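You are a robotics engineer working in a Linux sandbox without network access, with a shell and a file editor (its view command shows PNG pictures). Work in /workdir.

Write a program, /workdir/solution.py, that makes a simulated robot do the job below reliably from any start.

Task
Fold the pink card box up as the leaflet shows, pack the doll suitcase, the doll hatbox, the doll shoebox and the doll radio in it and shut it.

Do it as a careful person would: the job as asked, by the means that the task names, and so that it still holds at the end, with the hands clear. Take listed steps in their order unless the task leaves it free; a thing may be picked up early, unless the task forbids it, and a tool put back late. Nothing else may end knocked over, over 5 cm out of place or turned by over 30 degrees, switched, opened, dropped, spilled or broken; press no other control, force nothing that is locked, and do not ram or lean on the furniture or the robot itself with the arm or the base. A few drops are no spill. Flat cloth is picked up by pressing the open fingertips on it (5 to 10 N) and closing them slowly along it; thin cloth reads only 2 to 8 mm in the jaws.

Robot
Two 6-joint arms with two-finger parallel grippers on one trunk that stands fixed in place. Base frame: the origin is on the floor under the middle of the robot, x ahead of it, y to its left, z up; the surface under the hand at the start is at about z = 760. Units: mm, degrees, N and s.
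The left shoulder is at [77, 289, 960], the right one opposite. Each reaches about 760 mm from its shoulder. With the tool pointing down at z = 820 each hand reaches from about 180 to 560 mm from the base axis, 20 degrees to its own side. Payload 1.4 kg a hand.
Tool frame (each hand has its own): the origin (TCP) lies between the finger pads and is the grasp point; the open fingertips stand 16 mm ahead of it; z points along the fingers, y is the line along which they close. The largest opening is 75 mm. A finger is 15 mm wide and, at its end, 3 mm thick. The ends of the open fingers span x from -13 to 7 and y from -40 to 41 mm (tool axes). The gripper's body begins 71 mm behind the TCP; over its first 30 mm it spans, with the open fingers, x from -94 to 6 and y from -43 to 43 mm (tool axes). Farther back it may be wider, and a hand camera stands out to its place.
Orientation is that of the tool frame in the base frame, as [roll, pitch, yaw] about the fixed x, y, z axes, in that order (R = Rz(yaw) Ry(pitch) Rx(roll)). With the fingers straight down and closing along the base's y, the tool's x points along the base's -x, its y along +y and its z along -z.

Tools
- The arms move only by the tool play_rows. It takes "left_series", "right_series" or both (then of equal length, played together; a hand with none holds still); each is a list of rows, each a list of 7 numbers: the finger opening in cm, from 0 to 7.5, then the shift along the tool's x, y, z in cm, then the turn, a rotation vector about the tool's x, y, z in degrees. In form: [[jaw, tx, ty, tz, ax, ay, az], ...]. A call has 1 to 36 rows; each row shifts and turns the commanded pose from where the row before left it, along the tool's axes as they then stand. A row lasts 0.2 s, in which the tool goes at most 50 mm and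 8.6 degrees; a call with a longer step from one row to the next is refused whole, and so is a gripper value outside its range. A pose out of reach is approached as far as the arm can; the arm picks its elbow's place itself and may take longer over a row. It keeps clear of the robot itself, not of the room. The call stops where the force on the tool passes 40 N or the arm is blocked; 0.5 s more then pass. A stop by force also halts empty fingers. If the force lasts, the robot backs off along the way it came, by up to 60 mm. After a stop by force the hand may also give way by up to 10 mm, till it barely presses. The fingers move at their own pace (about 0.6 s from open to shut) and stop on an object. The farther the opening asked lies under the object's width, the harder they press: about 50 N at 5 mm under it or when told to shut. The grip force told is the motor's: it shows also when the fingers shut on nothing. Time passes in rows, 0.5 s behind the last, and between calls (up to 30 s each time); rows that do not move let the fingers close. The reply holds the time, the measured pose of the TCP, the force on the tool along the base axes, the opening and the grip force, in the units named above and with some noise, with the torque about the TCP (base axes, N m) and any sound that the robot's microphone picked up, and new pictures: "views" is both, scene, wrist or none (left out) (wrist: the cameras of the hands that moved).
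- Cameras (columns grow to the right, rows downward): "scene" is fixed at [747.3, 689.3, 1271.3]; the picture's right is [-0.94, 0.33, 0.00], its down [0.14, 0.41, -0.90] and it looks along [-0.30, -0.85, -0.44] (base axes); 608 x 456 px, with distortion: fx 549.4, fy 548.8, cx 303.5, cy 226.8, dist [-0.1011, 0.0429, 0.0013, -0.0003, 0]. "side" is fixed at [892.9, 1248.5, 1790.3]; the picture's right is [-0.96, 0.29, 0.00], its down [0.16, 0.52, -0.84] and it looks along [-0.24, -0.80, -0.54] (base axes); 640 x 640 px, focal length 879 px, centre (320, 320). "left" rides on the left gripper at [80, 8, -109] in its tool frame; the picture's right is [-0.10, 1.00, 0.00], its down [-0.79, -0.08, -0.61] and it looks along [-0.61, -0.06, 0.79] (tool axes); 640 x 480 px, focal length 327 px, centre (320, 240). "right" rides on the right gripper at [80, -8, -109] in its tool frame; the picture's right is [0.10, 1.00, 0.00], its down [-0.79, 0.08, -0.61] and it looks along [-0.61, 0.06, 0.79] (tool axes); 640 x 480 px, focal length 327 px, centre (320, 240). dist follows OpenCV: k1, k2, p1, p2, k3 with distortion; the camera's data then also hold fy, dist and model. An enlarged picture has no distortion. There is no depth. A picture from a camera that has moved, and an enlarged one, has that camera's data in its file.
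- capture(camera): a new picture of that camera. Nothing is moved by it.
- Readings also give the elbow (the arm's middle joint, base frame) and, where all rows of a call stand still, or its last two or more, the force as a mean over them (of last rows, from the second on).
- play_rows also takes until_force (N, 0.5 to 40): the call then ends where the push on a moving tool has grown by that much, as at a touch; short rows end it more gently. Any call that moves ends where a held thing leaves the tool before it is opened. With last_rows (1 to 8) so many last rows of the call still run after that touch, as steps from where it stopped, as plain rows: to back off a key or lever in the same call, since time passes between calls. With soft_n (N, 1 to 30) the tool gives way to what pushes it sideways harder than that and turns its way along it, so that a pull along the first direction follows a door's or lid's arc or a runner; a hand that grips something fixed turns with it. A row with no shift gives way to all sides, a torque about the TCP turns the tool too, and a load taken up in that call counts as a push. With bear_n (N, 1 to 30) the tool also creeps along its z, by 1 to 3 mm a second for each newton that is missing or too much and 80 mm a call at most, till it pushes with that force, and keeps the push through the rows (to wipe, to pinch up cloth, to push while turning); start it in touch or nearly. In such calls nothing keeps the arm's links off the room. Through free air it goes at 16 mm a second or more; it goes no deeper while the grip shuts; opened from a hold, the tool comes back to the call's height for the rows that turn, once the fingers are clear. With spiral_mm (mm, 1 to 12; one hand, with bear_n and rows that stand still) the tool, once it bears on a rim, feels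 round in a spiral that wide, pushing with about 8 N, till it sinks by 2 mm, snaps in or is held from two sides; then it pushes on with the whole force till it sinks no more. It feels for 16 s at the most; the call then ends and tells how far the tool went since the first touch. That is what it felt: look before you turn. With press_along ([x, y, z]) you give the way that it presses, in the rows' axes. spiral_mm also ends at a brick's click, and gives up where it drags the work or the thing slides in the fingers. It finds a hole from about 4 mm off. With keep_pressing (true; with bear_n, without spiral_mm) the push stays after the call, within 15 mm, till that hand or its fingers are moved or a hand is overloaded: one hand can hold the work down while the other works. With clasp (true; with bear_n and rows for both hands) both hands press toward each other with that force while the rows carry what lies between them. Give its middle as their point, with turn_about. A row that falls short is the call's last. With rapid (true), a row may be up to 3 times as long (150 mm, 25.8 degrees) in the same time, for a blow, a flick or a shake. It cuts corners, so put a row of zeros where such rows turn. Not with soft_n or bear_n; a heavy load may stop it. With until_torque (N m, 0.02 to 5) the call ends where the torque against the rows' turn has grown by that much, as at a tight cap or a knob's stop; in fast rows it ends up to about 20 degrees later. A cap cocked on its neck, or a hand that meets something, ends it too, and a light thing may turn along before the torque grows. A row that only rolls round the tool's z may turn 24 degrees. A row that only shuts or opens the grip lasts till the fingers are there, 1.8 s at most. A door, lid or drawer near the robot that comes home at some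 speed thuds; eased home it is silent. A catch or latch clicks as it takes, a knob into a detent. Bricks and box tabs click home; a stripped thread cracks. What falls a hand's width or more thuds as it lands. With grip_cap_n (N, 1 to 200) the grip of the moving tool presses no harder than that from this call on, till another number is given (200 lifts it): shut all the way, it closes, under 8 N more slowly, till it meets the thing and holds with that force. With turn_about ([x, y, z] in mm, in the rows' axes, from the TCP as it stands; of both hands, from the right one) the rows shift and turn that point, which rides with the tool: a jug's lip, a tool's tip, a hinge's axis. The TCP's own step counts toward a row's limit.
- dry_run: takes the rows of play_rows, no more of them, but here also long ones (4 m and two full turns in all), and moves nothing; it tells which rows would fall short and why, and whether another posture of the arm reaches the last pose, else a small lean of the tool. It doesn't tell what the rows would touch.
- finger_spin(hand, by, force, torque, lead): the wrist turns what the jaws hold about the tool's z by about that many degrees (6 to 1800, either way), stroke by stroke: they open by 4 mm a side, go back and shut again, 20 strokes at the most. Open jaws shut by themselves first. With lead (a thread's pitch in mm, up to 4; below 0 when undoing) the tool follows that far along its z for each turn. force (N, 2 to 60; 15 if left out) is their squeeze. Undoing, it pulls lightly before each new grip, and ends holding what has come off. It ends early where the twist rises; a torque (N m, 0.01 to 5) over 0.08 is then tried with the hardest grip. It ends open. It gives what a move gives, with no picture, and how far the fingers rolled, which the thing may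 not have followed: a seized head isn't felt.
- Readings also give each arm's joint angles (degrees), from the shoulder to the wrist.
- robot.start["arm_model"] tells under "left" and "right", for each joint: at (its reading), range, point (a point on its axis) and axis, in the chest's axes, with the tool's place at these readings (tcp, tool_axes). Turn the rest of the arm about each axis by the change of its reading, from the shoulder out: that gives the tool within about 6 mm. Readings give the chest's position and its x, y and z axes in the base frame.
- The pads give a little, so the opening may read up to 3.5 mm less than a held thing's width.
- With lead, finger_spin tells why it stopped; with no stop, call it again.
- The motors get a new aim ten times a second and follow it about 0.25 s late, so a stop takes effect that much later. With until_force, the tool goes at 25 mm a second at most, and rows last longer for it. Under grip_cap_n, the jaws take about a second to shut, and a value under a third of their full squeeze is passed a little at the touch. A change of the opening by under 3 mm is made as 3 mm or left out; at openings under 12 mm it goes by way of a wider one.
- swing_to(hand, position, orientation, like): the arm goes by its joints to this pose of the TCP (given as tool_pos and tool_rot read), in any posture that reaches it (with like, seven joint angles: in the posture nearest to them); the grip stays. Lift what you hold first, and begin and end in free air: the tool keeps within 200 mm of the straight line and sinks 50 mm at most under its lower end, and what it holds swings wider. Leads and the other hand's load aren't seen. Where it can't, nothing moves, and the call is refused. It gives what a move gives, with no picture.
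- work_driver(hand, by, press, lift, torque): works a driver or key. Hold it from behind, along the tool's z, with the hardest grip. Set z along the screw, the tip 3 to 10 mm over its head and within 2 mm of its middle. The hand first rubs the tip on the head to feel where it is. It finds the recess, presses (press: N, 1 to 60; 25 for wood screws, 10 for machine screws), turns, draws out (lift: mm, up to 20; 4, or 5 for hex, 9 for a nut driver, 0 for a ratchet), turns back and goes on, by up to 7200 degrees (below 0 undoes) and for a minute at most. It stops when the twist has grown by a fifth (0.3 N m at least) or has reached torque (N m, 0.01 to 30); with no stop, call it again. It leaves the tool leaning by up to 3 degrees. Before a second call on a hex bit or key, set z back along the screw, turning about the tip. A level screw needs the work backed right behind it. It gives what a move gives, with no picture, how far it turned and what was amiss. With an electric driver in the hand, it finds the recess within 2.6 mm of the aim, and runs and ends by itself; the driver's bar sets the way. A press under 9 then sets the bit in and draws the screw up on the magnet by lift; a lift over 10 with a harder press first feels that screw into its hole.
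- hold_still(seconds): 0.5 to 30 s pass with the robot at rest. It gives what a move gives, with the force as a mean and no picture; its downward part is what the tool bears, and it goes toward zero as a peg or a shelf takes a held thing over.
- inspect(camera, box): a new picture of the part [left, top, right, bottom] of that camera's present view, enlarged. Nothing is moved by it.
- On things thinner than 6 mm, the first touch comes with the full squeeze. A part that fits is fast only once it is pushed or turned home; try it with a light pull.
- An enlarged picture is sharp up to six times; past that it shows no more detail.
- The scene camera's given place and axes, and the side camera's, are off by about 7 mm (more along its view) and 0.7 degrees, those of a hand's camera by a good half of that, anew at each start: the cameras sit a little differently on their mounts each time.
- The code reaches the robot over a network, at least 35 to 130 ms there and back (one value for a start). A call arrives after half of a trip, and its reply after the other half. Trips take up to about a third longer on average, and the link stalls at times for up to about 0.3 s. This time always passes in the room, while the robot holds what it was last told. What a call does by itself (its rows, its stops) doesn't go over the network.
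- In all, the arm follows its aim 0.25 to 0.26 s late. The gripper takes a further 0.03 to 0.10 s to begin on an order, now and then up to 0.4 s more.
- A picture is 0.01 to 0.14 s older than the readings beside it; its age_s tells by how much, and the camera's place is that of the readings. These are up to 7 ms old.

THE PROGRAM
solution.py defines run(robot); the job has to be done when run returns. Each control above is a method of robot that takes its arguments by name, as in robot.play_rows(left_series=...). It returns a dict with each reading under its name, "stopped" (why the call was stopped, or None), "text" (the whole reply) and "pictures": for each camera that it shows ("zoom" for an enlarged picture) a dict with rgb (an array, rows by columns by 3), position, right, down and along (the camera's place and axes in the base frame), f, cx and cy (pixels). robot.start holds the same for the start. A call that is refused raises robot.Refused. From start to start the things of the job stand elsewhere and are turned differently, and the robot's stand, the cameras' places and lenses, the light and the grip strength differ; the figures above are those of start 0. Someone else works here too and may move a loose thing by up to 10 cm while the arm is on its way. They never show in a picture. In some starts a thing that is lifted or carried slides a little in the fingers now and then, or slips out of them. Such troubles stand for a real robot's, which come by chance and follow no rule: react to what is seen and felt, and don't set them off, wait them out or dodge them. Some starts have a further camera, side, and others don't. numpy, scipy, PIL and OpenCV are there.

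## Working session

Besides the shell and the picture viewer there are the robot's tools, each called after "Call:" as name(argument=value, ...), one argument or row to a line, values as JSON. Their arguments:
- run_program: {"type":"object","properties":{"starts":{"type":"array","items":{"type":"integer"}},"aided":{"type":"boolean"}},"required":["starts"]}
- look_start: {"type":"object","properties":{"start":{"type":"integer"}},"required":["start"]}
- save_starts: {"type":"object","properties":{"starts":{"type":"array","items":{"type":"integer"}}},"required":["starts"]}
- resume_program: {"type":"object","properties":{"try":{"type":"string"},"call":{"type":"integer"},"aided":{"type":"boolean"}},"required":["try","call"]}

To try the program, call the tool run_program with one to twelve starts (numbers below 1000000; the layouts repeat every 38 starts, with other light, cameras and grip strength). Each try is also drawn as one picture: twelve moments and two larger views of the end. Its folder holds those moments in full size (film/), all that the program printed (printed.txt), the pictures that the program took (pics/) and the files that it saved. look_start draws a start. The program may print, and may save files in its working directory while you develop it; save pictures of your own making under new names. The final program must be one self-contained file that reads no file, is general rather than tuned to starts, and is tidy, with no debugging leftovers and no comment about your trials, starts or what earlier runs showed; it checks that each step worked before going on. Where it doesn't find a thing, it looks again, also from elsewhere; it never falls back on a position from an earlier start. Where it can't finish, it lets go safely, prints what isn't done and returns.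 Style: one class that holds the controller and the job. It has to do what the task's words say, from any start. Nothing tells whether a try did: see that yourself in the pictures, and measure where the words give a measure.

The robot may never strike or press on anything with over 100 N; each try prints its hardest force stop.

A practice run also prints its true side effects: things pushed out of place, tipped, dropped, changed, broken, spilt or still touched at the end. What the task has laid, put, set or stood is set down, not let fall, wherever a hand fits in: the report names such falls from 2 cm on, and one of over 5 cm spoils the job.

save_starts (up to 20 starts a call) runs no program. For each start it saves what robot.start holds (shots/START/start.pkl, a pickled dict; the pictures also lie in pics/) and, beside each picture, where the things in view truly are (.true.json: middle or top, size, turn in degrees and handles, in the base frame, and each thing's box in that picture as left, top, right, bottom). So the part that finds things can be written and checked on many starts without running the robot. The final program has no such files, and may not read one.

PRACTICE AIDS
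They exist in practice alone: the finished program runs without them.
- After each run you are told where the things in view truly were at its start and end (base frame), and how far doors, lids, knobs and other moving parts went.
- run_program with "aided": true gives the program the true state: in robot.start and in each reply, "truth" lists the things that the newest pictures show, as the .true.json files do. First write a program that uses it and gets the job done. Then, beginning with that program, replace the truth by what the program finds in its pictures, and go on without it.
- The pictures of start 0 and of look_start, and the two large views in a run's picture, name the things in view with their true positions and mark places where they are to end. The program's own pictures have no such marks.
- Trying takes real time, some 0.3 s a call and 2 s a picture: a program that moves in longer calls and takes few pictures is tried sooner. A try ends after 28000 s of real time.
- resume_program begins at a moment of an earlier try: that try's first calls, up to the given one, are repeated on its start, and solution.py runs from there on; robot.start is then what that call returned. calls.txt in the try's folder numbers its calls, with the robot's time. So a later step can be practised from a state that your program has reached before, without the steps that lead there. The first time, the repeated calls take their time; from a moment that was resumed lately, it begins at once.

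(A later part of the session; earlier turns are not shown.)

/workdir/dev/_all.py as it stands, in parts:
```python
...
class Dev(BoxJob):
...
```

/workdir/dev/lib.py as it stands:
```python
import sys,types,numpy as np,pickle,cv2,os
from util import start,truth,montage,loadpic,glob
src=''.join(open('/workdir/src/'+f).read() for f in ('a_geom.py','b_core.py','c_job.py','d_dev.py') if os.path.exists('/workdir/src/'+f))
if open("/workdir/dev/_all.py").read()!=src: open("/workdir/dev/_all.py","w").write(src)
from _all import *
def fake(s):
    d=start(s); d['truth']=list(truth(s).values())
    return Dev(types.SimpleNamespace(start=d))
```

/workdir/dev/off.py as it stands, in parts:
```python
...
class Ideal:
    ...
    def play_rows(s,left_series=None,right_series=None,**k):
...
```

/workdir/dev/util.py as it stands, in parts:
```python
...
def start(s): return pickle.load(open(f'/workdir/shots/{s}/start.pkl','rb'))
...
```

```bash
cd /workdir/src; cat d_dev.py e19.py e21.py mk.sh; cat ../dev/lg.py ../dev/lk.py ../dev/ed.py
```

```text
import pickle, time, os, inspect, traceback
np.set_printoptions(precision=1, suppress=True, linewidth=220)
TRUE = {'front': 'front wall', 'top': 'wall top', 'inner': 'inner wall', 'back': 'back wall', 'lid': 'lid', 'flap': 'lid flap',
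        'sideR': 'right side', 'sideL': 'left side', 'earR': 'right front ear', 'earL': 'left front ear',
        'rearR': 'right back ear', 'rearL': 'left back ear', 'wingR': 'right lid wing', 'wingL': 'left lid wing'}
T0 = time.time()


def slim(p):
    return {k: (cv2.imencode('.png', v)[1] if k == 'rgb' else v) for k, v in p.items() if k != 'image'}


class Spy:
    def __init__(self, robot, job):
        self.robot, self.job, self.start = robot, job, robot.start

    def __getattr__(self, name):
        def call(**k):
            r = getattr(self.robot, name)(**k); j = self.job
            j.calls += 1; j.take_truth(r)
            if name == 'play_rows':
                ex = [l for l in r['text'].split('\n') if l and not l.startswith(('t:', 'left_', 'right_', 'chest', 'stops so far')) and 'joints allow' not in l]
                if ex: j.say('   !!', j.calls, [e[:130] for e in ex], loud=False)
            return r
        return call


class Dev(BoxJob):
    cheat, record, quiet = True, True, True

    def __init__(self, robot):
        self.tr, self.calls, self.looks, self.shown = {}, 0, 0, {}
        super().__init__(Spy(robot, self))
        self.take_truth(robot.start)

    def say(self, *a, loud=False):
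        with open('log.txt', 'a') as f: print(*a, file=f)
        if loud or not self.quiet: print(*a)

    def trace(self, *a):
        self.say('     ', *a)

    def take_truth(self, reply):
        self.fresh = {t['name'].replace('pink card box', '').strip(): t for t in reply.get('truth', [])}
        self.tr.update(self.fresh)

    def ta(self):
        out = []
        for n, m in TRUE.items():
            if m in self.tr and abs(self.tr[m]['now'] - self.shown.get(n, 0)) > .9:
                self.shown[n] = self.tr[m]['now']; out.append(f"{n}={self.shown[n]:.0f}")
        if '' in self.tr and abs(self.tb() - self.shown.get('box', 0)).max() > 1.5:
            self.shown['box'] = self.tb(); out.append(f'box {self.tb()}')
        return ' '.join(out)

    def tb(self):
        t = self.tr['']; return np.array([*t['centre'][:2], t['yaw']])

    def true_angles(self):
        return np.array([self.tr[TRUE[n]]['now'] if TRUE.get(n) in self.tr else self.angle(n) for n in NAMES])

    def status(self, hand, tag='', tip=(0, 0, 15)):
        p, R = self.tool(hand); g, G = self.tool(hand, self.goal[hand])
        F = self.box_frame()[0].T @ np.array(self.reply[hand + '_contact_force'])
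        self.say(f'{self.calls:3d} {tag} tip', p + R @ tip, 'err', p + R @ tip - g - G @ tip, 'F', F, 'w', self.opening(hand), self.ta(), f"t={self.reply['t']:.0f}/{time.time() - T0:.0f}")

    def follow(self, hand, places, axes=None, jaws=None, forces=0., tip=(0, 0, 15), step=4, **options):
        who = inspect.stack()[1].function
        try: super().follow(hand, places, axes, jaws, forces, tip, step, **options)
        finally: self.status(hand, hand[0] + ' ' + who, tip)

    def choose(self, moves, busy=None):
        t = time.time(); r = super().choose(moves, busy); h, m, q, hold = r
        if inspect.stack()[1].function != 'can':
            self.say('   chose', h, 'q', q[1], f'lean {acos(-m.axes[1][2, 2]):.0f}', 'at', m.places[1], 'hold', hold and (hold.places[1], round(acos(-hold.axes[1][2, 2]))), f'{time.time() - t:.0f}s')
        return r

    def update(self, pictures, names):
        self.looks += 1
        if self.record:
            pickle.dump(dict(x=self.x, P=self.P, names=names, pics=[slim(p) for p in pictures], true=self.true_angles(), tb=self.tb() if '' in self.tr else None, white=self.white,
                             who=[f.function for f in inspect.stack()[2:4]], calls=self.calls), open(f'look{self.looks:03d}.pkl', 'wb'))
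        if not self.cheat:
            return super().update(pictures, names)
        if not hasattr(self, 'tb0'): self.tb0 = self.x[BOX] - self.tb()
        off = (self.x[BOX] - self.tb() - self.tb0 + 180) % 360 - 180
        if abs(off).max() > 4: self.x[BOX] -= off
        self.x[CREASES] = self.true_angles(); self.forget(CREASES, .5); self.doubt(BOX, [1, 1, .4])
        for p in pictures: self.study(p)
        self.say(f'   look {self.looks} box off', (self.x[BOX] - self.tb() - self.tb0 + 180) % 360 - 180, self.ta())
        self.x[CREASES] = self.true_angles()

    def fit_item(self, name, views, pose, reach=45):
        ok = super().fit_item(name, views, pose, reach); t = self.tr.get('doll ' + name)
        if t and name in self.items and self.table is not None:
            self.say('   item', name, ok, self.items[name], 'off', self.items[name][:2] - t['centre'][:2], round((self.items[name][2] - t['yaw'] + 90) % 180 - 90), 'z', t['centre'][2], 'tilt', t.get('tilt'))
            if self.record and len(views) == 1: pickle.dump(dict(x=self.x, P=self.P, pics=[slim(views[0].picture)], white=self.white, name=name, pose=pose, t=t, items=self.items), open(f'spot{self.calls:03d}.pkl', 'wb'))
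        return ok

    def slide(self, poses):
        self.say('   slide from', self.x[BOX], 'to', poses[-1], 'in', len(poses)); super().slide(poses)

    def advance(self, groups):
        self.save(f'at{self.calls:03d}.pkl')
        self.say(f'ADVANCE call {self.calls}', [s.name for s in groups[0]])
        try: super().advance(groups)
        except Trouble as e: self.say('TROUBLE', e); raise

    def save(self, name):
        if not self.record: return
        keep = {k: getattr(self, k) for k in ('x', 'P', 'aim', 'goal', 'jaw', 'items', 'calls', 'tr', 'force', 'hold', 'tb0', 'white', 'clicks', 'looks', 'fallen') if hasattr(self, k)}
        pickle.dump(keep, open(name, 'wb'))
        if not os.path.exists('room.pkl'):
            pickle.dump(dict(field=np.float16(self.field), table=self.table, fixed={n: slim(p) | dict(rgb=p['rgb']) for n, p in self.fixed.items()}), open('room.pkl', 'wb'))

    def load(self, folder, call):
        self.__dict__.update(pickle.load(open(f'{folder}/at{call:03d}.pkl', 'rb'))); self.__dict__.update(pickle.load(open(f'{folder}/room.pkl', 'rb')))
        self.field = np.float32(self.field); self.take_truth(self.reply); self.look_around = lambda: None

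    def go(self):
        try: self.work()
        except Exception: print(traceback.format_exc()[-900:])
        print(f"t={self.reply['t']:.0f} real {time.time() - T0:.0f} cpu {time.process_time():.0f}")


def run(robot):
    Dev(robot).go()


def run(robot):
    c = Dev(robot); c.load('/workdir/runs/060_start9', 99)
    for pitch, top in ((22, 20), (33, 20), (22, 44)):
        def upright(across, lean, p=35, count=3000):
            axes, side, merit = BoxJob.upright(c, across, lean, p, count)
            return axes, side, -.5 * abs(-10 * merit - pitch)
        c.upright = upright
        move = c.edge_stroke('sideR', 48.1, (-40, 40), 176, MIDDLE, 32); move.hands = ['left']
        hand, move = c.arrange([move])
        c.break_crease(hand, move, 12, top)
    c.look()
#!/bin/bash
cd /workdir/src; cat a_geom.py b_core.py $( [ -f c_job.py ] && echo c_job.py ) d_dev.py "$@" > /workdir/solution.py; python -c "import ast;ast.parse(open('/workdir/solution.py').read())"
"""lg.py RUN START [from-call [to-call]] : show a log; lg.py RUN : summary"""
import sys,glob,re
run=sys.argv[1]
if len(sys.argv)>2:
    lo=int(sys.argv[3]) if len(sys.argv)>3 else 0; hi=int(sys.argv[4]) if len(sys.argv)>4 else 9999; call=0
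    for l in open(glob.glob(f'/workdir/runs/{run}*_start{sys.argv[2]}/log.txt')[0]):
        m=re.match(r' *(?:ADVANCE call |!! )?(\d+) ',l)
        if m: call=int(m[1])
        if lo<=call<=hi:
            l=re.sub(r'(-?\d+\.\d*)',lambda m:str(round(float(m[1]))),l.rstrip()); l=re.sub(r' +',' ',l).replace('[ ','[').replace(' ]',']').replace('array','')
            if not l.startswith('ADVANCE'): print(re.sub(r' t=\d+/\d+','',l)[:170])
else:
    for f in sorted(sum((glob.glob(f'/workdir/runs/{r}*_start*/log.txt') for r in run.split(',')),[])):
        o=[]; ang={}; cur=None
        def close():
            if cur: o.append(f"{cur[0]}@{cur[1]}" + (f"={ang.get(cur[0],0)}" if cur[0] in ang else ''))
        for l in open(f):
            for n,v in re.findall(r'(\w+)=(-?\d+)',l): ang[n]=v
            if l.startswith('ADVANCE'): close(); cur=None; call=l.split()[2]
            elif 'STEP' in l: cur=(l.split()[1],call)
            elif 'slide from' in l: cur=('>'+l.split()[-1],call)
            elif l.startswith('TROUBLE'): close(); cur=None; o.append('!('+l[8:48].strip()+')')
            elif 'passed its limit' in l: o.append('!STOP')
        close(); print(f.split('/')[-2],' '.join(o),'t',ang.get('t'))
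from lib import *
import sys
def folder(run,s): return glob.glob(f'/workdir/runs/{run}*_start{s}')[0]
def load(path):
    d=pickle.load(open(path,'rb'))
    for p in d['pics']:
        p['rgb']=cv2.imdecode(p['rgb'],1); p['image']=np.float32(cv2.GaussianBlur(p['rgb'].astype(np.float32),(0,0),.6)/d['white'][p['name']])
    return d
_c=None
def job(d):
    global _c
    if _c is None: _c=BoxJob(types.SimpleNamespace(start=start(0)))
    c=_c; c.x=d['x'].copy(); c.P=d['P'].copy(); c.random=np.random.default_rng(0); c.items=dict(d.get('items',{})); return c
def overlay(c,p,x=None,z=1.3):
    x=c.x if x is None else x
    im=cv2.resize(p['rgb'],None,fx=z,fy=z,interpolation=cv2.INTER_CUBIC); axes,eye=c.camera(p,x); fr=panel_frames(x[CREASES])
    def px(P):
        s=(P-eye)@axes; return np.int32(((project(p,s)+.5)*z-.5)*8),s[...,2]>20
    for k,n in enumerate(NAMES):
        o=PANELS[n][3]; o=np.concatenate([np.linspace(a,b,int(np.linalg.norm(b-a)/4)+2) for a,b in zip(o,np.roll(o,-1,0))])
        P=np.c_[o,0*o[:,0]+1.5]@fr[0][k].T+fr[1][k]; u,ok=px(P); ok&=~card_between(fr,eye,P,np.full(len(P),k),.98)
        for a in u[ok]: cv2.circle(im,a.tolist(),6,(0,255,0),-1,cv2.LINE_AA,3)
    for h in SIDE:
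        pl,t=c.tool(h,p['joints'][h],x)
        for side in (1,-1):
            F=finger_points(side,p['openings'][h])@t.T+pl; u,ok=px(F)
            if ok.all():
                for j in (0,3): cv2.polylines(im,[np.ascontiguousarray(u[:,j])],False,(255,255,0),1,cv2.LINE_AA,3)
    return im
if __name__=='__main__':
    d=load(f'{folder(sys.argv[1],sys.argv[2])}/look{int(sys.argv[3]):03d}.pkl'); c=job(d)
    if len(sys.argv)>4: c.x[CREASES]=d['true']
    print(d['who'],d['names'],'true',d['true'].round(),'sd',np.sqrt(np.diag(c.P))[[0,1,2]].round(2))
    for h in SIDE: print(h,c.x[ARM[h]].round(1))
    montage([cv2.resize(overlay(c,p,z=720/p['rgb'].shape[1]),(720,540)) for p in d['pics']],2,'/workdir/m1.png')
import re
def sub(f,a,b):
    f='/workdir/src/'+f; s=open(f).read(); assert s.count(a)==1,(f,a,s.count(a)); open(f,'w').write(s.replace(a,b))
def body(f,name,new):
    f='/workdir/src/'+f; s=open(f).read(); m=re.search(r'    def '+name+r'\(.*?(?=\n    (?:def |@|# ---)|\Z)',s,re.S); open(f,'w').write(s[:m.start()]+new.strip('\n')+'\n'+s[m.end():])
```

```bash
cd /workdir/dev; python lg.py 064; python lk.py 064 9 1
```

```text
064_start0 sideL@41=0 !(the left arm was stopped: out of reach) sideL@62=3 !(the left arm was stopped: out of reach) sideL@81=0 !(the left arm was stopped: out of reach) sideL@99=0 !(the left arm was stopped: out of reach) sideL@119=0 !(the left arm was stopped: out of reach) sideL@138=0 sideR@154=84 sideL@187=0 !(the left arm was stopped: out of reach) !STOP sideL@210=0 !(the left arm was stopped: out of reach) sideL@229=0 !(the left arm was stopped: out of reach) sideL@248=0 !(the left arm was stopped: out of reach) t 416
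064_start25 sideL@40=86 sideR@71=83 rearL@104=4 rearR@120=96 earL@136=93 earR@152=93 rearL@168=95 front@184=0 !(the right arm was stopped: out of reach) front@204=0 !(the right arm was stopped: out of reach) front@216=0 !(the right arm was stopped: out of reach) front@233=0 !(the right arm was stopped: out of reach) front@244=0 !(the left arm was stopped: out of reach) >4@261 !(the left arm was stopped: out of reach) >3@269 !(the left arm was stopped: out of reach) >3@275 front@289=8 inner@308=98 wingR@336 !(the left arm was stopped: stopped in row) wingR@355 !(the left arm was stopped: out of reach) t 668
064_start3 sideL@40=19 !(the left arm was stopped: out of reach) sideL@61=10 sideR@78=86 sideL@110=9 sideL@130=9 sideL@146=9 t 309
064_start33 sideL@39=85 sideR@70=87 rearL@104=94 rearR@120=92 earL@136=93 >3@152 earR@169=93 front@183=8 inner@203=98 wingR@233 !(the left arm was stopped: stopped in row) wingR@253 !(the left arm was stopped: out of reach) wingR@263 !(the left arm was stopped: stopped in row) wingR@280 !(the left arm was stopped: stopped in row) wingR@297 !(the left arm was stopped: stopped in row) wingR@314 !(the left arm was stopped: stopped in row) wingR@331 !(the left arm was stopped: stopped in row) wingR@348 !(the left arm was stopped: stopped in row) wingR@365 !(the left arm was stopped: stopped in row) t 615
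064_start34 sideL@40=14 !(the right arm was stopped: out of reach) sideL@69=14 !(the right arm was stopped: out of reach) sideL@79=14 !(the right arm was stopped: out of reach) sideL@96=14 !(the right arm was stopped: out of reach) sideL@108=14 !(the right arm was stopped: out of reach) sideL@113=87 sideR@133=85 rearL@166=94 rearR@183=93 earL@201=96 earR@216=89 earL@231=93 front@247=7 inner@267=58 inner@300=58 inner@329=52 inner@358=52 t 692
064_start9 sideL@40 sideR@58=9 sideL@77 sideR@93=10 sideL@112=8 sideR@131=12 sideL@149=8 sideR@168=17 t 363
['confirm', 'arrange'] [] true [ 0. -0. -0. -0. -0. -0.  0.  0. -0.  0.  0.  0. -0.  0.  0.] sd [2.5 2.5 0.3]
left [-0.1  0.3 -1.5 -1.7 -0.5  0.2  0.4  3.7 -9.6 -0.2  0.   0.2 -2.7  1.4  0.1  0.1 -0. ]
right [-1.7 -1.   0.6 -0.4 -0.6  1.   0.2  0.4  0.  -0.2 -0.5 -0.2  4.8  2.4  0.8  0.   0.1]
```

View /workdir/m1.png

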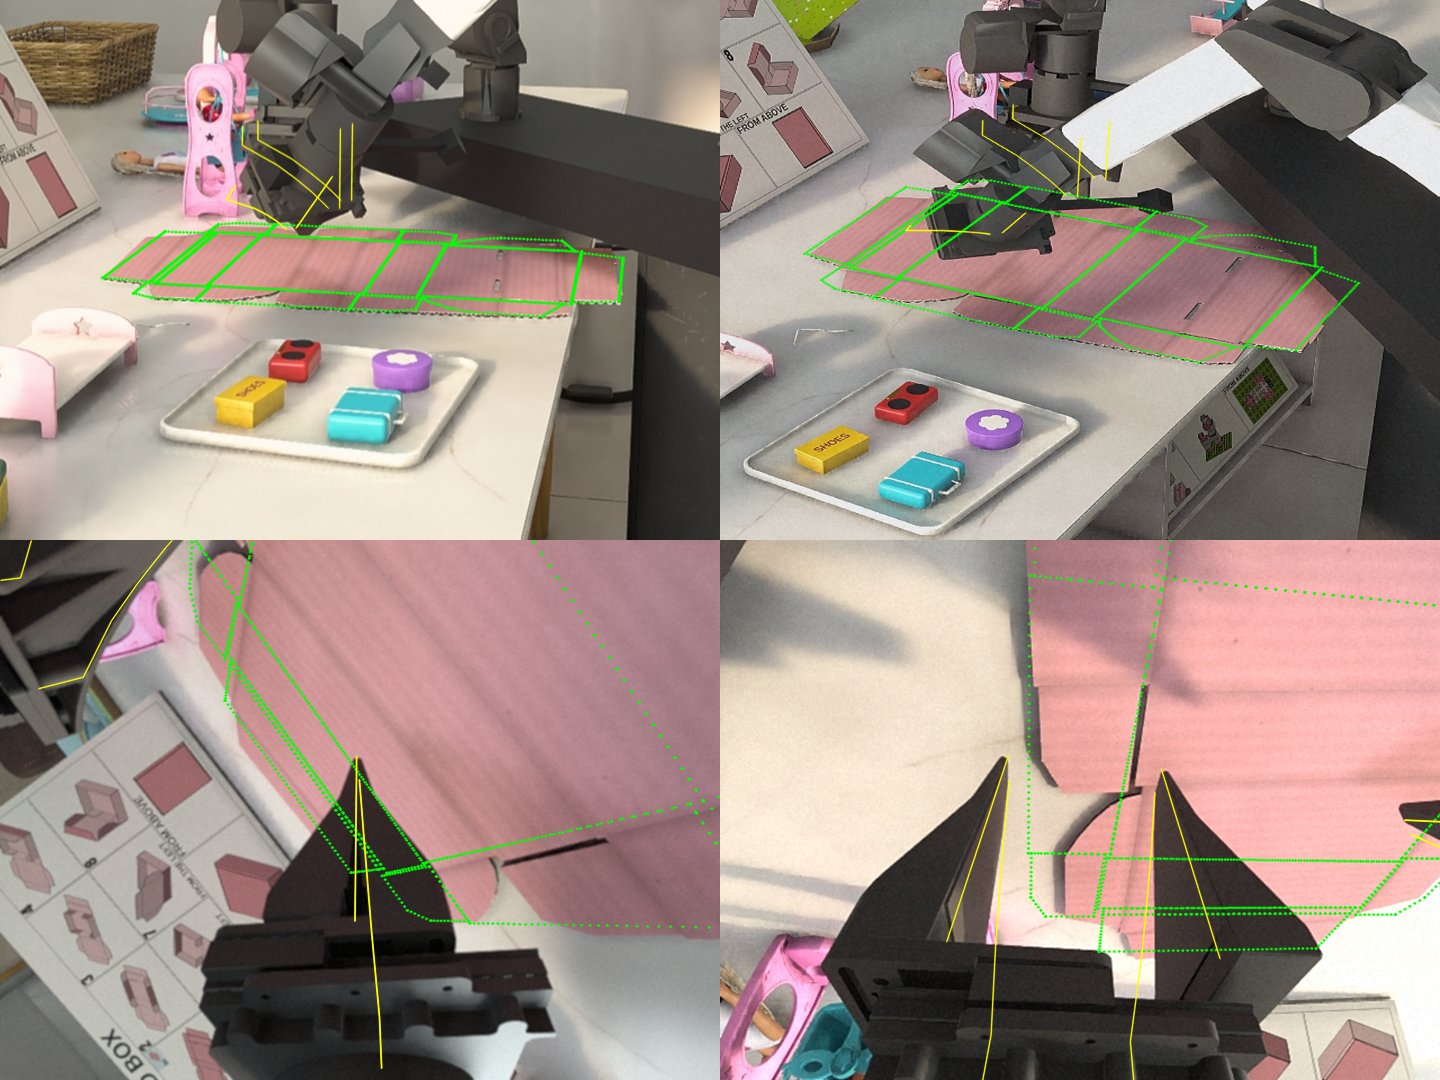

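```bash
cd /workdir/dev; python lg.py 064 33 203 262 | cut -c1-200; echo; python lg.py 064 34 267 300
```

```text
 STEP inner
 chose left q [36 21 135 14 78 76] lean 15 at [7 -186 18] hold (([23 , 19, 19]), 27) 1s
 look 19 box off [0 0 0]
211 r pin tip [29 16 0] err [6 3 -2] F [2 0 20] w 0 back=2
212 l roll_front tip [8 -185 3] err [0 -2 0] F [0 0 1] w 0
213 l roll_front tip [8 -78 83] err [-1 2 2] F [0 -4 1] w 0 front=82 top=7 inner=6
214 l steer tip [8 -60 82] err [-1 1 -2] F [-1 -6 1] w 0 front=91 top=12 inner=9
 share 1
215 l steer tip [5 -62 74] err [-3 0 1] F [0 -2 3] w 24 top=27 inner=13 earR=96 earL=96
 share 1
216 l steer tip [5 -63 61] err [-4 2 1] F [0 -2 4] w 49 top=48 earR=98 earL=98
 share 1
217 l steer tip [6 -62 46] err [-3 2 0] F [0 1 6] w 58 top=68
 share 1
218 l steer tip [6 -60 31] err [-2 1 -4] F [1 0 4] w 52 front=89 top=96 inner=12 sideR=90 earR=92 earL=93
 share 1
219 l roll_front tip [7 -55 2] err [-2 1 -4] F [1 -3 4] w 33 top=97 inner=52 earR=90 earL=90
220 l seat_tabs tip [7 -57 4] err [-2 3 -10] F [-1 5 -5] w 33
223 l seat_tabs tip [4 -68 0] err [-3 0 -4] F [1 0 19] w 9 top=73 inner=107 back=0
224 l seat_tabs tip [6 -67 4] err [2 1 4] F [0 3 1] w 9
226 l seat_tabs tip [9 -69 70] err [0 -1 -1] F [0 0 -1] w 28 top=76 inner=103
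 !! 228 ['heard: click, click']
228 l seat_tabs tip [6 -71 51] err [-3 -4 -2] F [-1 0 8] w 4 top=81 inner=98
229 l seat_tabs tip [9 -70 80] err [1 -1 -1] F [0 -1 -1] w 4
 look 20 box off [0 -1 0]
 STEP wingL
 STEP wingR
 chose right q [-7 34 109 33 86 46] lean 6 at [109 197 19] hold (([-55 , 147, 19]), 42) 0s
234 r unpin tip [23 15 35] err [0 3 0] F [1 0 -1] w 0
 look 21 box off [0 -1 0]
 !! 243 ['stopped in row 13 (left hand): the arm was blocked (hand on something outside); the commanded pose is now the measured one']
243 l pin tip [-55 157 8] err [0 0 0] F [0 -5 2] w 0 box [380 -80 -143]
TROUBLE the left arm was stopped: stopped in row 13 (left hand): the arm was blocked (hand on something outside); the commanded pose is now the measured one
244 l withdraw tip [-52 156 8] err [2 -6 -5] F [1 -4 2] w 0
246 l withdraw tip [-47 127 59] err [3 -12 -28] F [0 0 -1] w 18 box [375 -76 -142]
247 r withdraw tip [110 197 35] err [0 0 0] F [0 0 0] w 60
249 r withdraw tip [112 194 118] err [0 -2 -1] F [0 0 -2] w 74
 look 22 box off [2 -2 0]
 STEP wingL
 STEP wingR
 chose right q [-7 34 110 33 82 46] lean 8 at [109 188 20] hold (([-64, 175 , 17]), 44) 0s
 !! 256 ['left hand out of reach, approached as far as the arm can: row 1 (row 1: joint 4 at its end (1 is at the shoulder); short by 17 m']
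TROUBLE the left arm was stopped: out of reach
257 r withdraw tip [108 184 34] err [0 -1 0] F [0 0 0] w 60
259 r withdraw tip [110 185 117] err [-1 0 -2] F [0 0 0] w 74
 look 23 box off [-1 0 0]

 STEP inner
 chose left q [46 16 142 5 81 93] lean 16 at [5 -186 17] hold (([9, 58, 19]), 18) 1s
 look 26 box off [1 0 -1]
276 r pin tip [8 65 3] err [0 8 1] F [2 -1 20] w 0 back=0
277 l roll_front tip [4 -185 2] err [-2 -2 -1] F [1 -1 2] w 0
278 l roll_front tip [4 -79 81] err [-2 0 1] F [0 -4 1] w 0 front=80 top=7 inner=6
279 l steer tip [4 -59 80] err [-2 2 -3] F [0 -8 1] w 0 front=91 top=12 inner=9 earR=93 earL=105
 share 1
280 l steer tip [4 -67 72] err [-3 -5 -2] F [2 -4 4] w 23 top=20 inner=12 sideR=76 earR=95 earL=113
 share 1
281 l steer tip [3 -70 57] err [-3 -5 -2] F [0 -3 6] w 49 top=44 inner=13 sideR=80 earR=98 earL=115
 share 1
282 l steer tip [5 -71 46] err [-2 -7 0] F [-1 -3 11] w 58 top=56 inner=20 sideR=83 earL=113
 share 1
283 l steer tip [5 -67 40] err [-1 -6 6] F [-1 -6 14] w 51 top=61 inner=32 sideR=84 earL=107
 share 1
284 l roll_front tip [3 -55 1] err [-4 1 -4] F [0 0 5] w 33 front=89 top=97 inner=52 sideR=90 sideL=90 earR=90 earL=90
285 l seat_tabs tip [5 -56 6] err [-2 4 -8] F [0 4 -3] w 33 back=1 earL=90
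288 l seat_tabs tip [1 -67 -2] err [-3 -4 -14] F [2 1 16] w 14 top=72 inner=101 back=0
289 l seat_tabs tip [3 -64 2] err [2 2 4] F [1 -2 -1] w 14
291 l seat_tabs tip [4 -68 69] err [-2 0 -1] F [-1 3 0] w 28 front=52 top=54 inner=58 earR=89
293 l seat_tabs tip [2 -75 49] err [-4 -7 -3] F [-1 0 8] w 5 front=48 top=59 inner=63
294 l seat_tabs tip [1 -75 48] err [-5 -8 -4] F [0 0 11] w 5
295 l seat_tabs tip [2 -76 47] err [-4 -9 -5] F [0 2 18] w 5 earL=88
296 l seat_tabs tip [7 -69 81] err [1 0 1] F [0 1 -1] w 5 top=54 inner=58
 look 27 box off [0 -1 -1] box [371 -97 -135]
 STEP inner
 chose left q [51 15 122 31 87 98] lean 10 at [18 -149 78] hold (([9, 58, 19]), 18) 1s
 look 28 box off [0 -1 -1]
```

```bash
cd /workdir/dev; python lg.py 064 34 300 400 | grep -v "share\|steer" | cut -c1-150 | head -42; python lk.py 064 34 27 t
```

```text
 STEP inner
 chose left q [51 15 122 31 87 98] lean 10 at [18 -149 78] hold (([9, 58, 19]), 18) 1s
 look 28 box off [0 -1 -1]
306 l roll_front tip [18 -148 64] err [0 -1 1] F [0 0 1] w 0
307 l roll_front tip [17 -64 87] err [-1 15 7] F [0 -2 0] w 0
313 l roll_front tip [13 -90 7] err [-6 -34 1] F [-1 -6 8] w 34 front=-0 top=90 inner=81
314 l seat_tabs tip [16 -90 14] err [-2 -31 -2] F [-1 1 0] w 34 top=81 inner=78
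317 l seat_tabs tip [10 -121 19] err [-6 -13 -17] F [0 1 13] w 3 top=32 inner=73
318 l seat_tabs tip [10 -122 19] err [1 -2 0] F [1 -1 0] w 3 top=43 inner=62
320 l seat_tabs tip [16 -73 69] err [-2 -2 -3] F [0 0 -1] w 28 front=24 top=54 inner=58
322 l seat_tabs tip [13 -74 36] err [-4 -4 -18] F [-1 -5 1] w 4
323 l seat_tabs tip [7 -74 22] err [-10 -4 -32] F [-1 -3 -1] w 4
324 l seat_tabs tip [3 -76 6] err [-15 -6 -47] F [0 2 1] w 4 front=20
325 l seat_tabs tip [20 -44 76] err [4 27 -6] F [0 1 0] w 4 front=16
 look 29 box off [1 -1 -1]
 STEP inner
 chose left q [52 13 125 27 89 99] lean 13 at [19 -150 78] hold (([9, 58, 19]), 18) 1s
 look 30 box off [0 -1 -1]
335 l roll_front tip [19 -149 63] err [0 -2 -1] F [-1 -1 1] w 0
336 l roll_front tip [17 -64 87] err [-2 16 7] F [0 -2 0] w 0
342 l roll_front tip [12 -70 3] err [-7 -14 -2] F [-1 -5 7] w 34 front=5 top=46 inner=52
343 l seat_tabs tip [15 -69 10] err [-4 -10 -5] F [0 1 -1] w 35 front=13
346 l seat_tabs tip [10 -75 0] err [-6 -9 -11] F [1 1 19] w 0 front=11
347 l seat_tabs tip [12 -72 4] err [2 3 4] F [0 2 2] w 0
349 l seat_tabs tip [19 -69 70] err [0 -1 -1] F [-1 0 -1] w 28 front=13
351 l seat_tabs tip [14 -81 36] err [-4 -13 -17] F [-1 -2 0] w 4
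352 l seat_tabs tip [8 -89 24] err [-10 -21 -29] F [0 -1 1] w 4
353 l seat_tabs tip [1 -100 9] err [-18 -32 -44] F [-1 3 0] w 4 front=8
354 l seat_tabs tip [16 -70 83] err [-1 0 2] F [-1 -4 0] w 4 front=13
 look 31 box off [1 -1 -1]
 STEP inner
 chose left q [51 14 124 29 90 98] lean 12 at [10 -150 78] hold (([9, 58, 19]), 18) 1s
 look 32 box off [0 -1 -1]
364 l roll_front tip [9 -149 63] err [-1 -2 -1] F [0 0 0] w 0
365 l roll_front tip [8 -63 88] err [-2 16 8] F [0 -2 0] w 0
371 l roll_front tip [2 -69 3] err [-8 -13 -3] F [-1 -6 6] w 34 front=7 top=46 inner=52
372 l seat_tabs tip [5 -68 11] err [-4 -8 -4] F [0 3 -1] w 35 front=13
375 l seat_tabs tip [0 -77 0] err [-6 -11 -12] F [1 1 18] w 0 front=3
376 l seat_tabs tip [0 -75 4] err [0 2 4] F [1 -3 1] w 0 front=10
378 l seat_tabs tip [7 -69 70] err [-2 0 -1] F [0 0 0] w 28 front=13
380 l seat_tabs tip [2 -79 37] err [-6 -11 -16] F [-1 -2 1] w 4
381 l seat_tabs tip [-3 -86 26] err [-12 -18 -27] F [0 2 0] w 4
['seat_tabs', 'roll_front'] ['front', 'top', 'inner'] true [ 0. 47. 54. 58.  0.  0. -0. 90. 88. 92.  0. 90. 88. 94.  0.] sd [2.1 2.  0.1]
left [ 0.1  0.6 -0.8  2.9  3.1 -2.2 -0.4 -2.5 -4.1 -0.1  0.3 -0.3  6.  -7.8 -4.1 -0.1 -0.4]
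right [-0.2  0.7 -0.  -1.7 -1.1  0.7 -2.1  1.   4.2 -0.4 -0.2  0.4 -5.3 -2.6  2.  -0.2 -0.7]
```

View /workdir/m1.png

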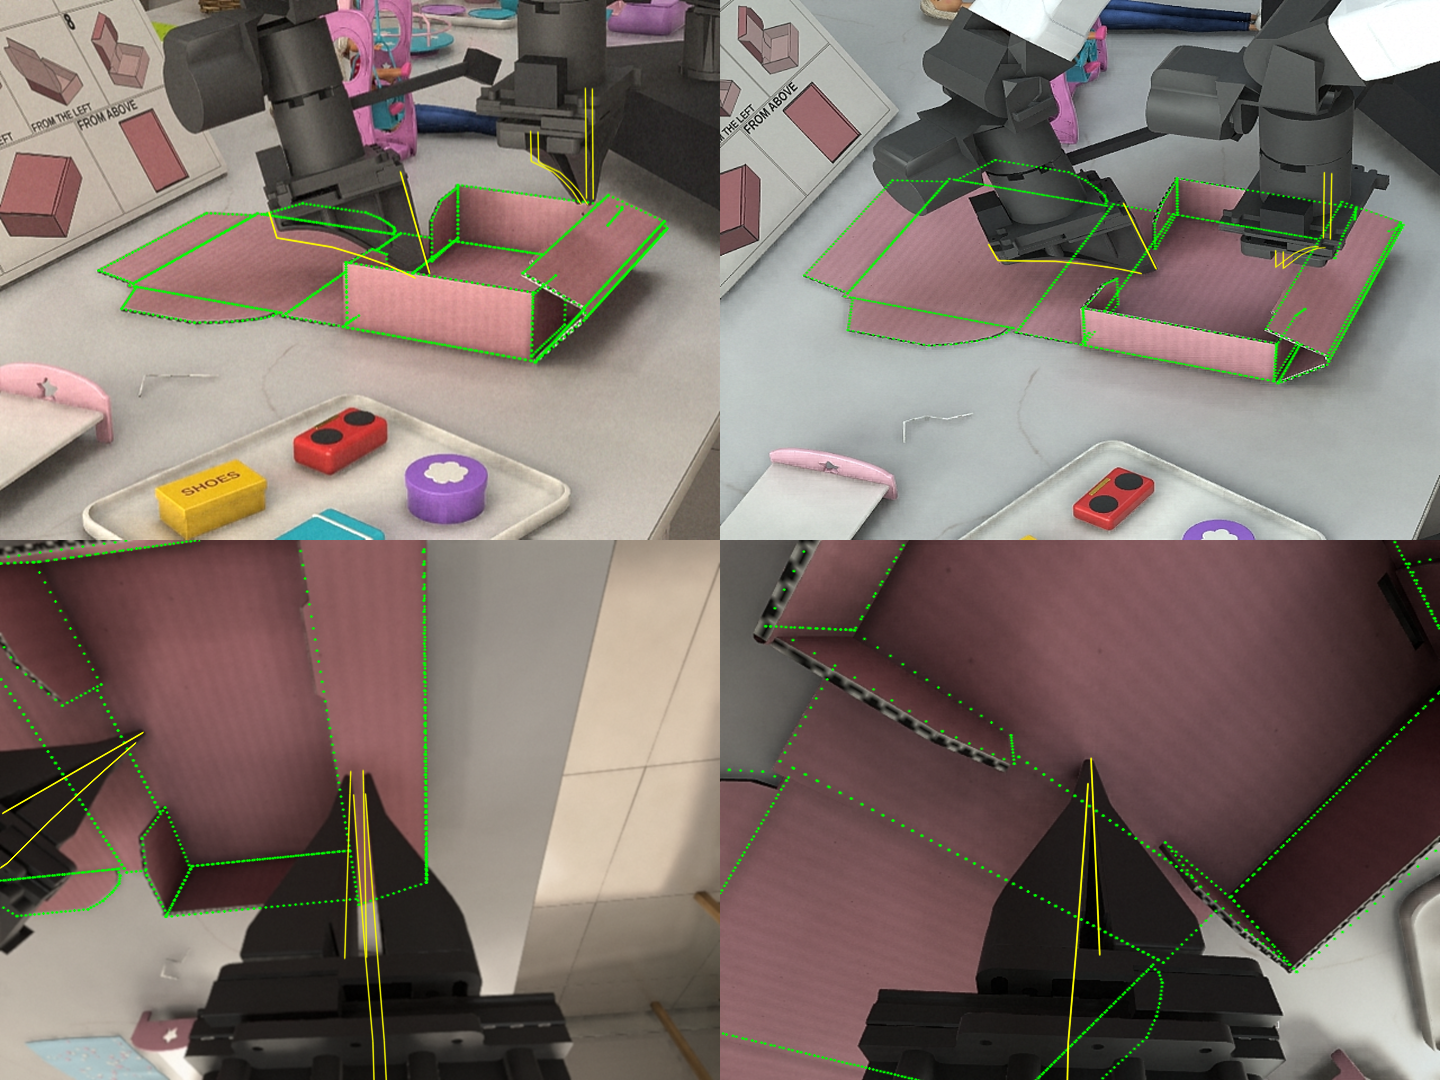

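```bash
cd /workdir/runs; for s in 25 34 33 3; do echo == $s; grep -A1 '!!' 064_start$s/log.txt | grep -v click | grep -v '^--' | sed 's/ hand out of reach, approached as far as the arm can//; s/  */ /g' | cut -c1-150 | awk '/!!/{printf "%s ", $0; getline; print substr($0,1,22)}' | head -14; done; grep -n "out of reach" 064_start25/calls.txt | head -3 | cut -c1-600
```

```text
== 25
 !! 194 ["right: row 12 (row 12: the arm would meet the robot's body; short by 11.0 mm a"] 194 r pin tip [ 7. -83
 !! 206 ["right: row 1 (row 1: the arm would meet the robot's body; short by 4.0 mm and "] TROUBLE the right arm 
 !! 223 ["right: row 12 (row 12: the arm would meet the robot's body; short by 14.0 mm a"] 223 r pin tip [ 22.2 -
 !! 229 ["right: row 1 (row 1: the arm would meet the robot's body; short by 8.0 mm and "] 229 r withdraw tip [ 1
 !! 237 ['right: row 3 (row 3: joint 4 at its end (1 is at the shoulder); short by 17.0 '] TROUBLE the right arm 
 !! 251 ["left: row 12 (row 12: the arm would meet the robot's body; short by 16.0 mm an"] 251 l pin tip [ 4.8 -9
 !! 262 ["left: row 3 (row 3: the arm would meet the robot's body; short by 12.0 mm and "] TROUBLE the left arm w
 !! 265 ["left: row 1 (row 1: the arm would meet the robot's body; short by 9.0 mm and 0"] 265 l withdraw tip [ -
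 !! 271 ['left: row 1 (row 1: joint 4 at its end (1 is at the shoulder); short by 9.0 mm'] TROUBLE the left arm w
 !! 345 ['stopped in row 13 (left hand): the arm was blocked (hand on something outside); the commanded pose is now the measured one'] 345 l pin tip [-70.2 1
 !! 357 ['left: row 8 (row 8: the arm is stretched; short by 41.0 mm and 4.0 degrees)'] TROUBLE the left arm w
== 34
 !! 60 ["right: row 2 (row 2: the arm would meet the robot's body; short by 4.0 mm and "]  60 r pin tip [ 63.2 -
 !! 72 ['right: row 3 (row 3: joint 4 at its end (1 is at the shoulder); short by 17.0 '] TROUBLE the right arm 
 !! 86 ["right: row 13 (row 13: the arm would meet the robot's body; short by 8.0 mm an"]  86 r pin tip [21.9 -6
 !! 92 ["right: row 1 (row 1: the arm would meet the robot's body; short by 8.0 mm and "]  92 r withdraw tip [12
 !! 98 ["right: row 1 (row 1: the arm would meet the robot's body; short by 7.0 mm and "] TROUBLE the right arm 
 !! 104 ["right: row 1 (row 1: the arm would meet the robot's body; short by 8.0 mm and "] 104 r withdraw tip [13
 !! 109 ['right: row 31 (row 31: joint 4 at its end (1 is at the shoulder); short by 5.0'] TROUBLE the right arm 
== 33
 !! 243 ['stopped in row 13 (left hand): the arm was blocked (hand on something outside); the commanded pose is now the measured one'] 243 l pin tip [-54.6 1
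 !! 256 ['left: row 1 (row 1: joint 4 at its end (1 is at the shoulder); short by 17.0 m'] TROUBLE the left arm w
 !! 270 ['stopped in row 13 (left hand): the arm was blocked (hand on something outside); the commanded pose is now the measured one'] 270 l pin tip [-39. 16
 !! 287 ['stopped in row 13 (left hand): the arm was blocked (hand on something outside); the commanded pose is now the measured one'] 287 l pin tip [ 23.2 1
 !! 304 ['stopped in row 13 (left hand): the arm was blocked (hand on something outside); the commanded pose is now the measured one'] 304 l pin tip [-30.9 1
 !! 321 ['stopped in row 13 (left hand): the arm was blocked (hand on something outside); the commanded pose is now the measured one'] 321 l pin tip [-55.9 1
 !! 338 ['stopped in row 13 (left hand): the arm was blocked (hand on something outside); the commanded pose is now the measured one'] 338 l pin tip [-52.6 1
 !! 355 ['stopped in row 13 (left hand): the arm was blocked; the commanded pose is now the measured one'] 355 l pin tip [-45.1 1
 !! 372 ['stopped in row 13 (left hand): the arm was blocked (hand on something outside); the commanded pose is now the measured one'] 372 l pin tip [-57.9 1
== 3
 !! 55 ['left: row 2 (row 2: the arm would meet the other arm; short by 15.0 mm and 2.0']  55 l break_crease tip
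```

```bash
cd /workdir/runs; ls 064_start25 | head -30 | tr '\n' ' '; sed -n 192,196p 064_start25/calls.txt | cut -c1-300; cat ../dev/off.py | head -70
```

```text
at040.pkl at071.pkl at104.pkl at120.pkl at136.pkl at152.pkl at168.pkl at184.pkl at204.pkl at216.pkl at233.pkl at244.pkl at261.pkl at269.pkl at275.pkl at289.pkl at308.pkl at336.pkl at355.pkl calls.txt film film.png log.txt look001.pkl look002.pkl look003.pkl look004.pkl look005.pkl look006.pkl look007.pkl 192 391.9 s capture
193 392.0 s capture
194 395.3 s play_rows
195 396.2 s play_rows
196 397.4 s play_rows
"""offline dry run: ideal robot, no physics"""
from lib import *
import _all,sys,time,inspect,traceback
class Ideal:
    def __init__(s,st):
        s.start=st; s.q={h:np.array(st[h+'_joint angles'])[[0,1,3,4,5,6]] for h in SIDE}; s.w={h:75. for h in SIDE}; s.n=0; s.t=0; s.held={h:0 for h in SIDE}
    def play_rows(s,left_series=None,right_series=None,**k):
        r={'stopped':None,'text':''}; s.n+=1; s.t+=.6+.2*len(left_series or right_series)
        for h,rows in (('left',left_series),('right',right_series)):
            for row in rows or []:
                if row[0]*10>s.held[h]: s.held[h]=0
                s.w[h]=max(row[0]*10,s.held[h])
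            s.q[h]=s.c.goal[h]
            r[h+'_joint angles']=np.insert(s.q[h],2,0); r[h+'_grip_width']=s.w[h]; r[h+'_contact_force']=[0,0,0]
        return r
class Off(BoxJob):
    verbose=True
    def __init__(c,s):
        d=start(s); r=Ideal(d); super().__init__(r); r.c=c; c.s=s; c.log=[]
        t=truth(s)['pink card box']; c.x[BOX]=[*t['centre'][:2],t['yaw']]
        h,c.table,c.items=pickle.load(open(f'/workdir/dev/maps/{s}.pkl','rb')); c.field=distance_field(h); c.h=h
        c.t0=time.time()
    def say(c,*a):
        c.log.append(' '.join(map(str,a)))
        if c.verbose: print(*a,flush=True)
    def trace(c,*a):
        if a[0]=='STEP': c.step=a[1]
    def look_around(c):
        for h in SIDE: c.goal[h]=PARK; c.aim[h]=forward(h,PARK); c.robot.q[h]=PARK
        c.reply=c.robot.play_rows(left_series=[[7.5,0,0,0,0,0,0]])
    def look(c,**e):
        c.x[CREASES]=c.angles(**e); c.robot.t+=1
        if e: c.say(f'  {c.step}', 'ok', c.last, f't={c.robot.t:.0f} real {time.time()-c.t0:.0f}')
        if 'inner' in e: c.clicks=2; c.x[CREASES]=c.angles(top=90,inner=90)
    def choose(c,moves,busy=None):
        r=super().choose(moves,busy); c.last=r[0]; return r
    def spot(c,*a,**k): return True
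    def clamp(c,hand,jaw,force=200):
        f=inspect.stack()[1].frame.f_locals
        if jaw==0 and hasattr(f.get('move'),'width'): c.robot.held[hand]=f['move'].width
        return super().clamp(hand,jaw,force)
    def carry(c,moves,t):
        super().carry(moves,t); c.say('  carried',moves[0].item,c.last, f't={c.robot.t:.0f} real {time.time()-c.t0:.0f}')
    def slide(c,poses):
        c.say('  slide from',c.x[BOX],'to',poses[-1],'in',len(poses),f'real {time.time()-c.t0:.0f}'); super().slide(poses)
    def advance(c,groups):
        try: super().advance(groups)
        except Trouble as e: c.say('  TROUBLE',[s.name for s in groups[0]],e); c.nt=getattr(c,'nt',0)+1
        if getattr(c,'nt',0)>2: raise GivenUp('too many troubles')
def setang(c,**k): c.x[CREASES]=c.angles(**k)
def why(c):
    """print why variants fail"""
    def options(hand, move, count):
        r=BoxJob.options(c,hand,move,count)
        q,room=c.joints(hand,move.places,move.axes); ok=np.nonzero(room.min(1)>5)[0][:60]
        print('  opt',hand,len(r[0]),'reach',(room.min(1)>5).sum(),'/',len(room), 'best',r[2][:1])
        if len(r[0])<12 and len(ok):
            for k,(jaw,shape) in enumerate(zip(move.jaws,move.shapes)):
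                g=c.gaps(hand,q[ok,k],jaw,shape,skip=('arm',*move.skip))
                bad={n:(round(float(v.max()),1),round(float((v>(-3 if n in move.touch else 1.5)).mean()),2)) for n,v in g.items() if (v>(-3 if n in move.touch else 1.5)).mean()<.5}
                if bad: print('     key',k,bad)
        elif len(ok)==0: print('     room per key',room.max(0).round(0))
        return r
    c.options=options
def draw(c,extra=()):
    im=cv2.applyColorMap(np.uint8(np.clip(c.h/330,0,1)*255),cv2.COLORMAP_TURBO)[...,::-1].copy(); im[c.table>0]=90; im[:36,73:247]//=2
    im=cv2.resize(im,None,fx=3,fy=3,interpolation=cv2.INTER_NEAREST)
    px=lambda p:np.int32(((p[...,:2]-CORNER[:2])/CELL*3+1)[...,::-1])
    for pose,col in [(c.x[BOX],(255,150,170)),*[(e,(0,255,0)) for e in extra]]:
        fr=c.shape()
```

```bash
cd /workdir/src; cat > e22.py <<'EOF'


def run(robot):
    c = Dev(robot); h = 'left'
    def txt(r): return [l for l in r['text'].split('\n') if l and not l.startswith(('left_', 'right_', 'chest', 'stops so far'))]
    def go(rows):
        r = robot.play_rows(left_series=rows); print(txt(r), np.array(r['left_tool_pos']), np.array(r['left_tool_rot']))
    print(robot.start['left_tool_pos'], robot.start['left_tool_rot'])
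    out = [[7.5, 4.5, 0, 0, 0, 0, 0]] * 10 + [[7.5, 0, 0, -2, 0, 0, 0]] * 3
    d = robot.dry_run(left_series=out); print(d.keys(), d['text'])
    go(out)
    go([[7.5, -4.5, 0, 0, 0, 0, 0]] * 2)
    go([[7.5, -4.5, 0, 0, 0, 0, 0]] * 2)
    d = robot.dry_run(left_series=[[7.5, -20, 0, 12, 0, 0, 0], [7.5, 0, 0, 12, 0, 0, 0]]); print(d['text'])
    d = robot.dry_run(left_series=[[7.5, 0, -20, 0, 0, 0, 0], [7.5, 0, -10, 0, 0, 0, 0]]); print(d['text'])
    d = robot.dry_run(left_series=[[7.5, 0, 1, 0, 0, 0, 0]]); print(d['text'])
    r = robot.swing_to(hand='left', position=[316, 105, 973], orientation=[180, 0, 180]); print(txt(r), r['left_tool_pos'], r['left_tool_rot'])
EOF
./mk.sh e22.py
```

```text
(no output)
```

Call:
run_program(
  starts=[0],
  aided=true,
)

```text
start 0: the program ran to its end; ended at 6 s after 8 calls; force stops 0; side effects: none; picture: runs/065_start0/film.png
truly, at the start (base frame, mm): pink card box middle [411.0, -192.0, 762.0], turned -137.0 degrees; doll suitcase middle [576.0, 14.0, 773.0], turned 33.0 degrees; pink card box inside top [412.0, -194.0, 763.0], turned -137.0 degrees; doll hatbox middle [655.0, 62.0, 773.0], turned 29.0 degrees; doll shoebox middle [535.0, 89.0, 773.0], turned 22.0 degrees; doll radio middle [615.0, 134.0, 772.0], turned 35.0 degrees; pink card box right side middle [323.0, -275.0, 762.0], turned to 0.0 degrees (shut 90.0, open 0.0); pink card box right front ear middle [256.0, -203.0, 762.0], turned to 0.0 degrees (shut 90.0, open 0.0); pink card box front wall middle [345.0, -122.0, 761.0], turned to -0.0 degrees (shut 90.0, open 0.0); pink card box wall top middle [327.0, -102.0, 761.0], turned to 0.0 degrees (shut 90.0, open 0.0); pink card box inner wall middle [308.0, -83.0,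 761.0], turned to 0.0 degrees (shut 90.0, open 0.0); pink card box right back ear middle [388.0, -344.0, 762.0], turned to 0.0 degrees (shut 90.0, open 0.0); pink card box back wall middle [476.0, -262.0, 761.0], turned to -0.0 degrees (shut 90.0, open 0.0); pink card box left front ear middle [432.0, -39.0, 761.0], turned to -0.0 degrees (shut 90.0, open 0.0); pink card box left side middle [499.0, -110.0, 761.0], turned to 0.0 degrees (shut 90.0, open 0.0); pink card box right lid wing middle [459.0, -406.0, 761.0], turned to 0.0 degrees (shut 90.0, open 0.0)
truly, at the end (base frame, mm): pink card box middle [411.0, -192.0, 762.0], turned -137.0 degrees; doll suitcase middle [576.0, 14.0, 773.0], turned 33.0 degrees; pink card box inside top [412.0, -194.0, 763.0], turned -137.0 degrees; doll hatbox middle [655.0, 62.0, 773.0], turned 29.0 degrees; doll shoebox middle [535.0, 89.0, 773.0], turned 22.0 degrees; doll radio middle [615.0, 134.0, 772.0], turned 35.0 degrees; pink card box right side middle [323.0, -275.0, 762.0], turned to 0.0 degrees (shut 90.0, open 0.0); pink card box right front ear middle [256.0, -203.0, 762.0], turned to 0.0 degrees (shut 90.0, open 0.0); pink card box front wall middle [345.0, -122.0, 761.0], turned to -0.0 degrees (shut 90.0, open 0.0); pink card box wall top middle [327.0, -102.0, 761.0], turned to 0.0 degrees (shut 90.0, open 0.0); pink card box inner wall middle [308.0, -83.0, 761.0], turned to 0.0 degrees (shut 90.0, open 0.0); pink card box right back ear middle [388.0, -344.0, 762.0], turned to 0.0 degrees (shut 90.0, open 0.0); pink card box back wall middle [476.0, -262.0, 761.0], turned to -0.0 degrees (shut 90.0, open 0.0); pink card box left front ear middle [432.0, -39.0, 761.0], turned to -0.0 degrees (shut 90.0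, open 0.0); pink card box left side middle [499.0, -110.0, 761.0], turned to 0.0 degrees (shut 90.0, open 0.0); pink card box right lid wing middle [459.0, -406.0, 761.0], turned to 0.0 degrees (shut 90.0, open 0.0)
truly, parts that move: pink card box right side turns from 90 (shut) to 0 (open) degrees: 0 at the start, 0 to 0 on the way, 0 at the end; pink card box right front ear turns from 90 (shut) to 0 (open) degrees: 0 at the start, 0 to 0 on the way, 0 at the end; pink card box front wall turns from 90 (shut) to 0 (open) degrees: -0 at the start, -0 to -0 on the way, -0 at the end; pink card box wall top turns from 90 (shut) to 0 (open) degrees: 0 at the start, 0 to 0 on the way, 0 at the end; pink card box inner wall turns from 90 (shut) to 0 (open) degrees: 0 at the start, 0 to 0 on the way, 0 at the end; pink card box right back ear turns from 90 (shut) to 0 (open) degrees: 0 at the start, 0 to 0 on the way, 0 at the end; pink card box back wall turns from 90 (shut) to 0 (open) degrees: -0 at the start, -0 to -0 on the way, -0 at the end; pink card box left front ear turns from 90 (shut) to 0 (open) degrees: -0 at the start, -0 to -0 on the way, -0 at the end
[316.1, 105.3, 973.5] [-179.5, 0.1, 179.9]
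dict_keys(['stopped', 'text', 'left hand would fall short', 'truth', 'pictures']) left hand would fall short: row 8, 9, 10, 13 (row 8: the arm would meet the robot's body; short by 20.0 mm and 0.0 degrees; no clear posture reaches the last pose from here)
['t: 2.4', "left hand out of reach, approached as far as the arm can: row 8 (row 8: the arm would meet the robot's body; short by 20.0 mm and 0.0 degrees)", "left joints allow a turn about the tool's z of: [0.0, -10.0]"] [-25.3 103.7 975.2] [-178.7   -0.4  179.9]
['t: 3.4', "left joints allow a turn about the tool's z of: [150.0, -40.0]"] [ 64.4 109.3 971.5] [-179.8   -0.1  179.8]
['t: 4.5', "left joints allow a turn about the tool's z of: [190.0, -60.0]"] [154.  108.1 972.4] [-179.7    0.2  179.9]
every row is in reach
left hand would fall short: row 2 (row 2: joint 4 at its end (1 is at the shoulder); short by 74.0 mm and 0.0 degrees; no clear posture reaches the last pose from here; it does with the tool turned by [-15.0, 0.0, 0.0] degrees about the base axes)
every row is in reach
['t: 5.8'] [315.6, 104.9, 973.8] [-179.6, 0.8, 179.8]
```

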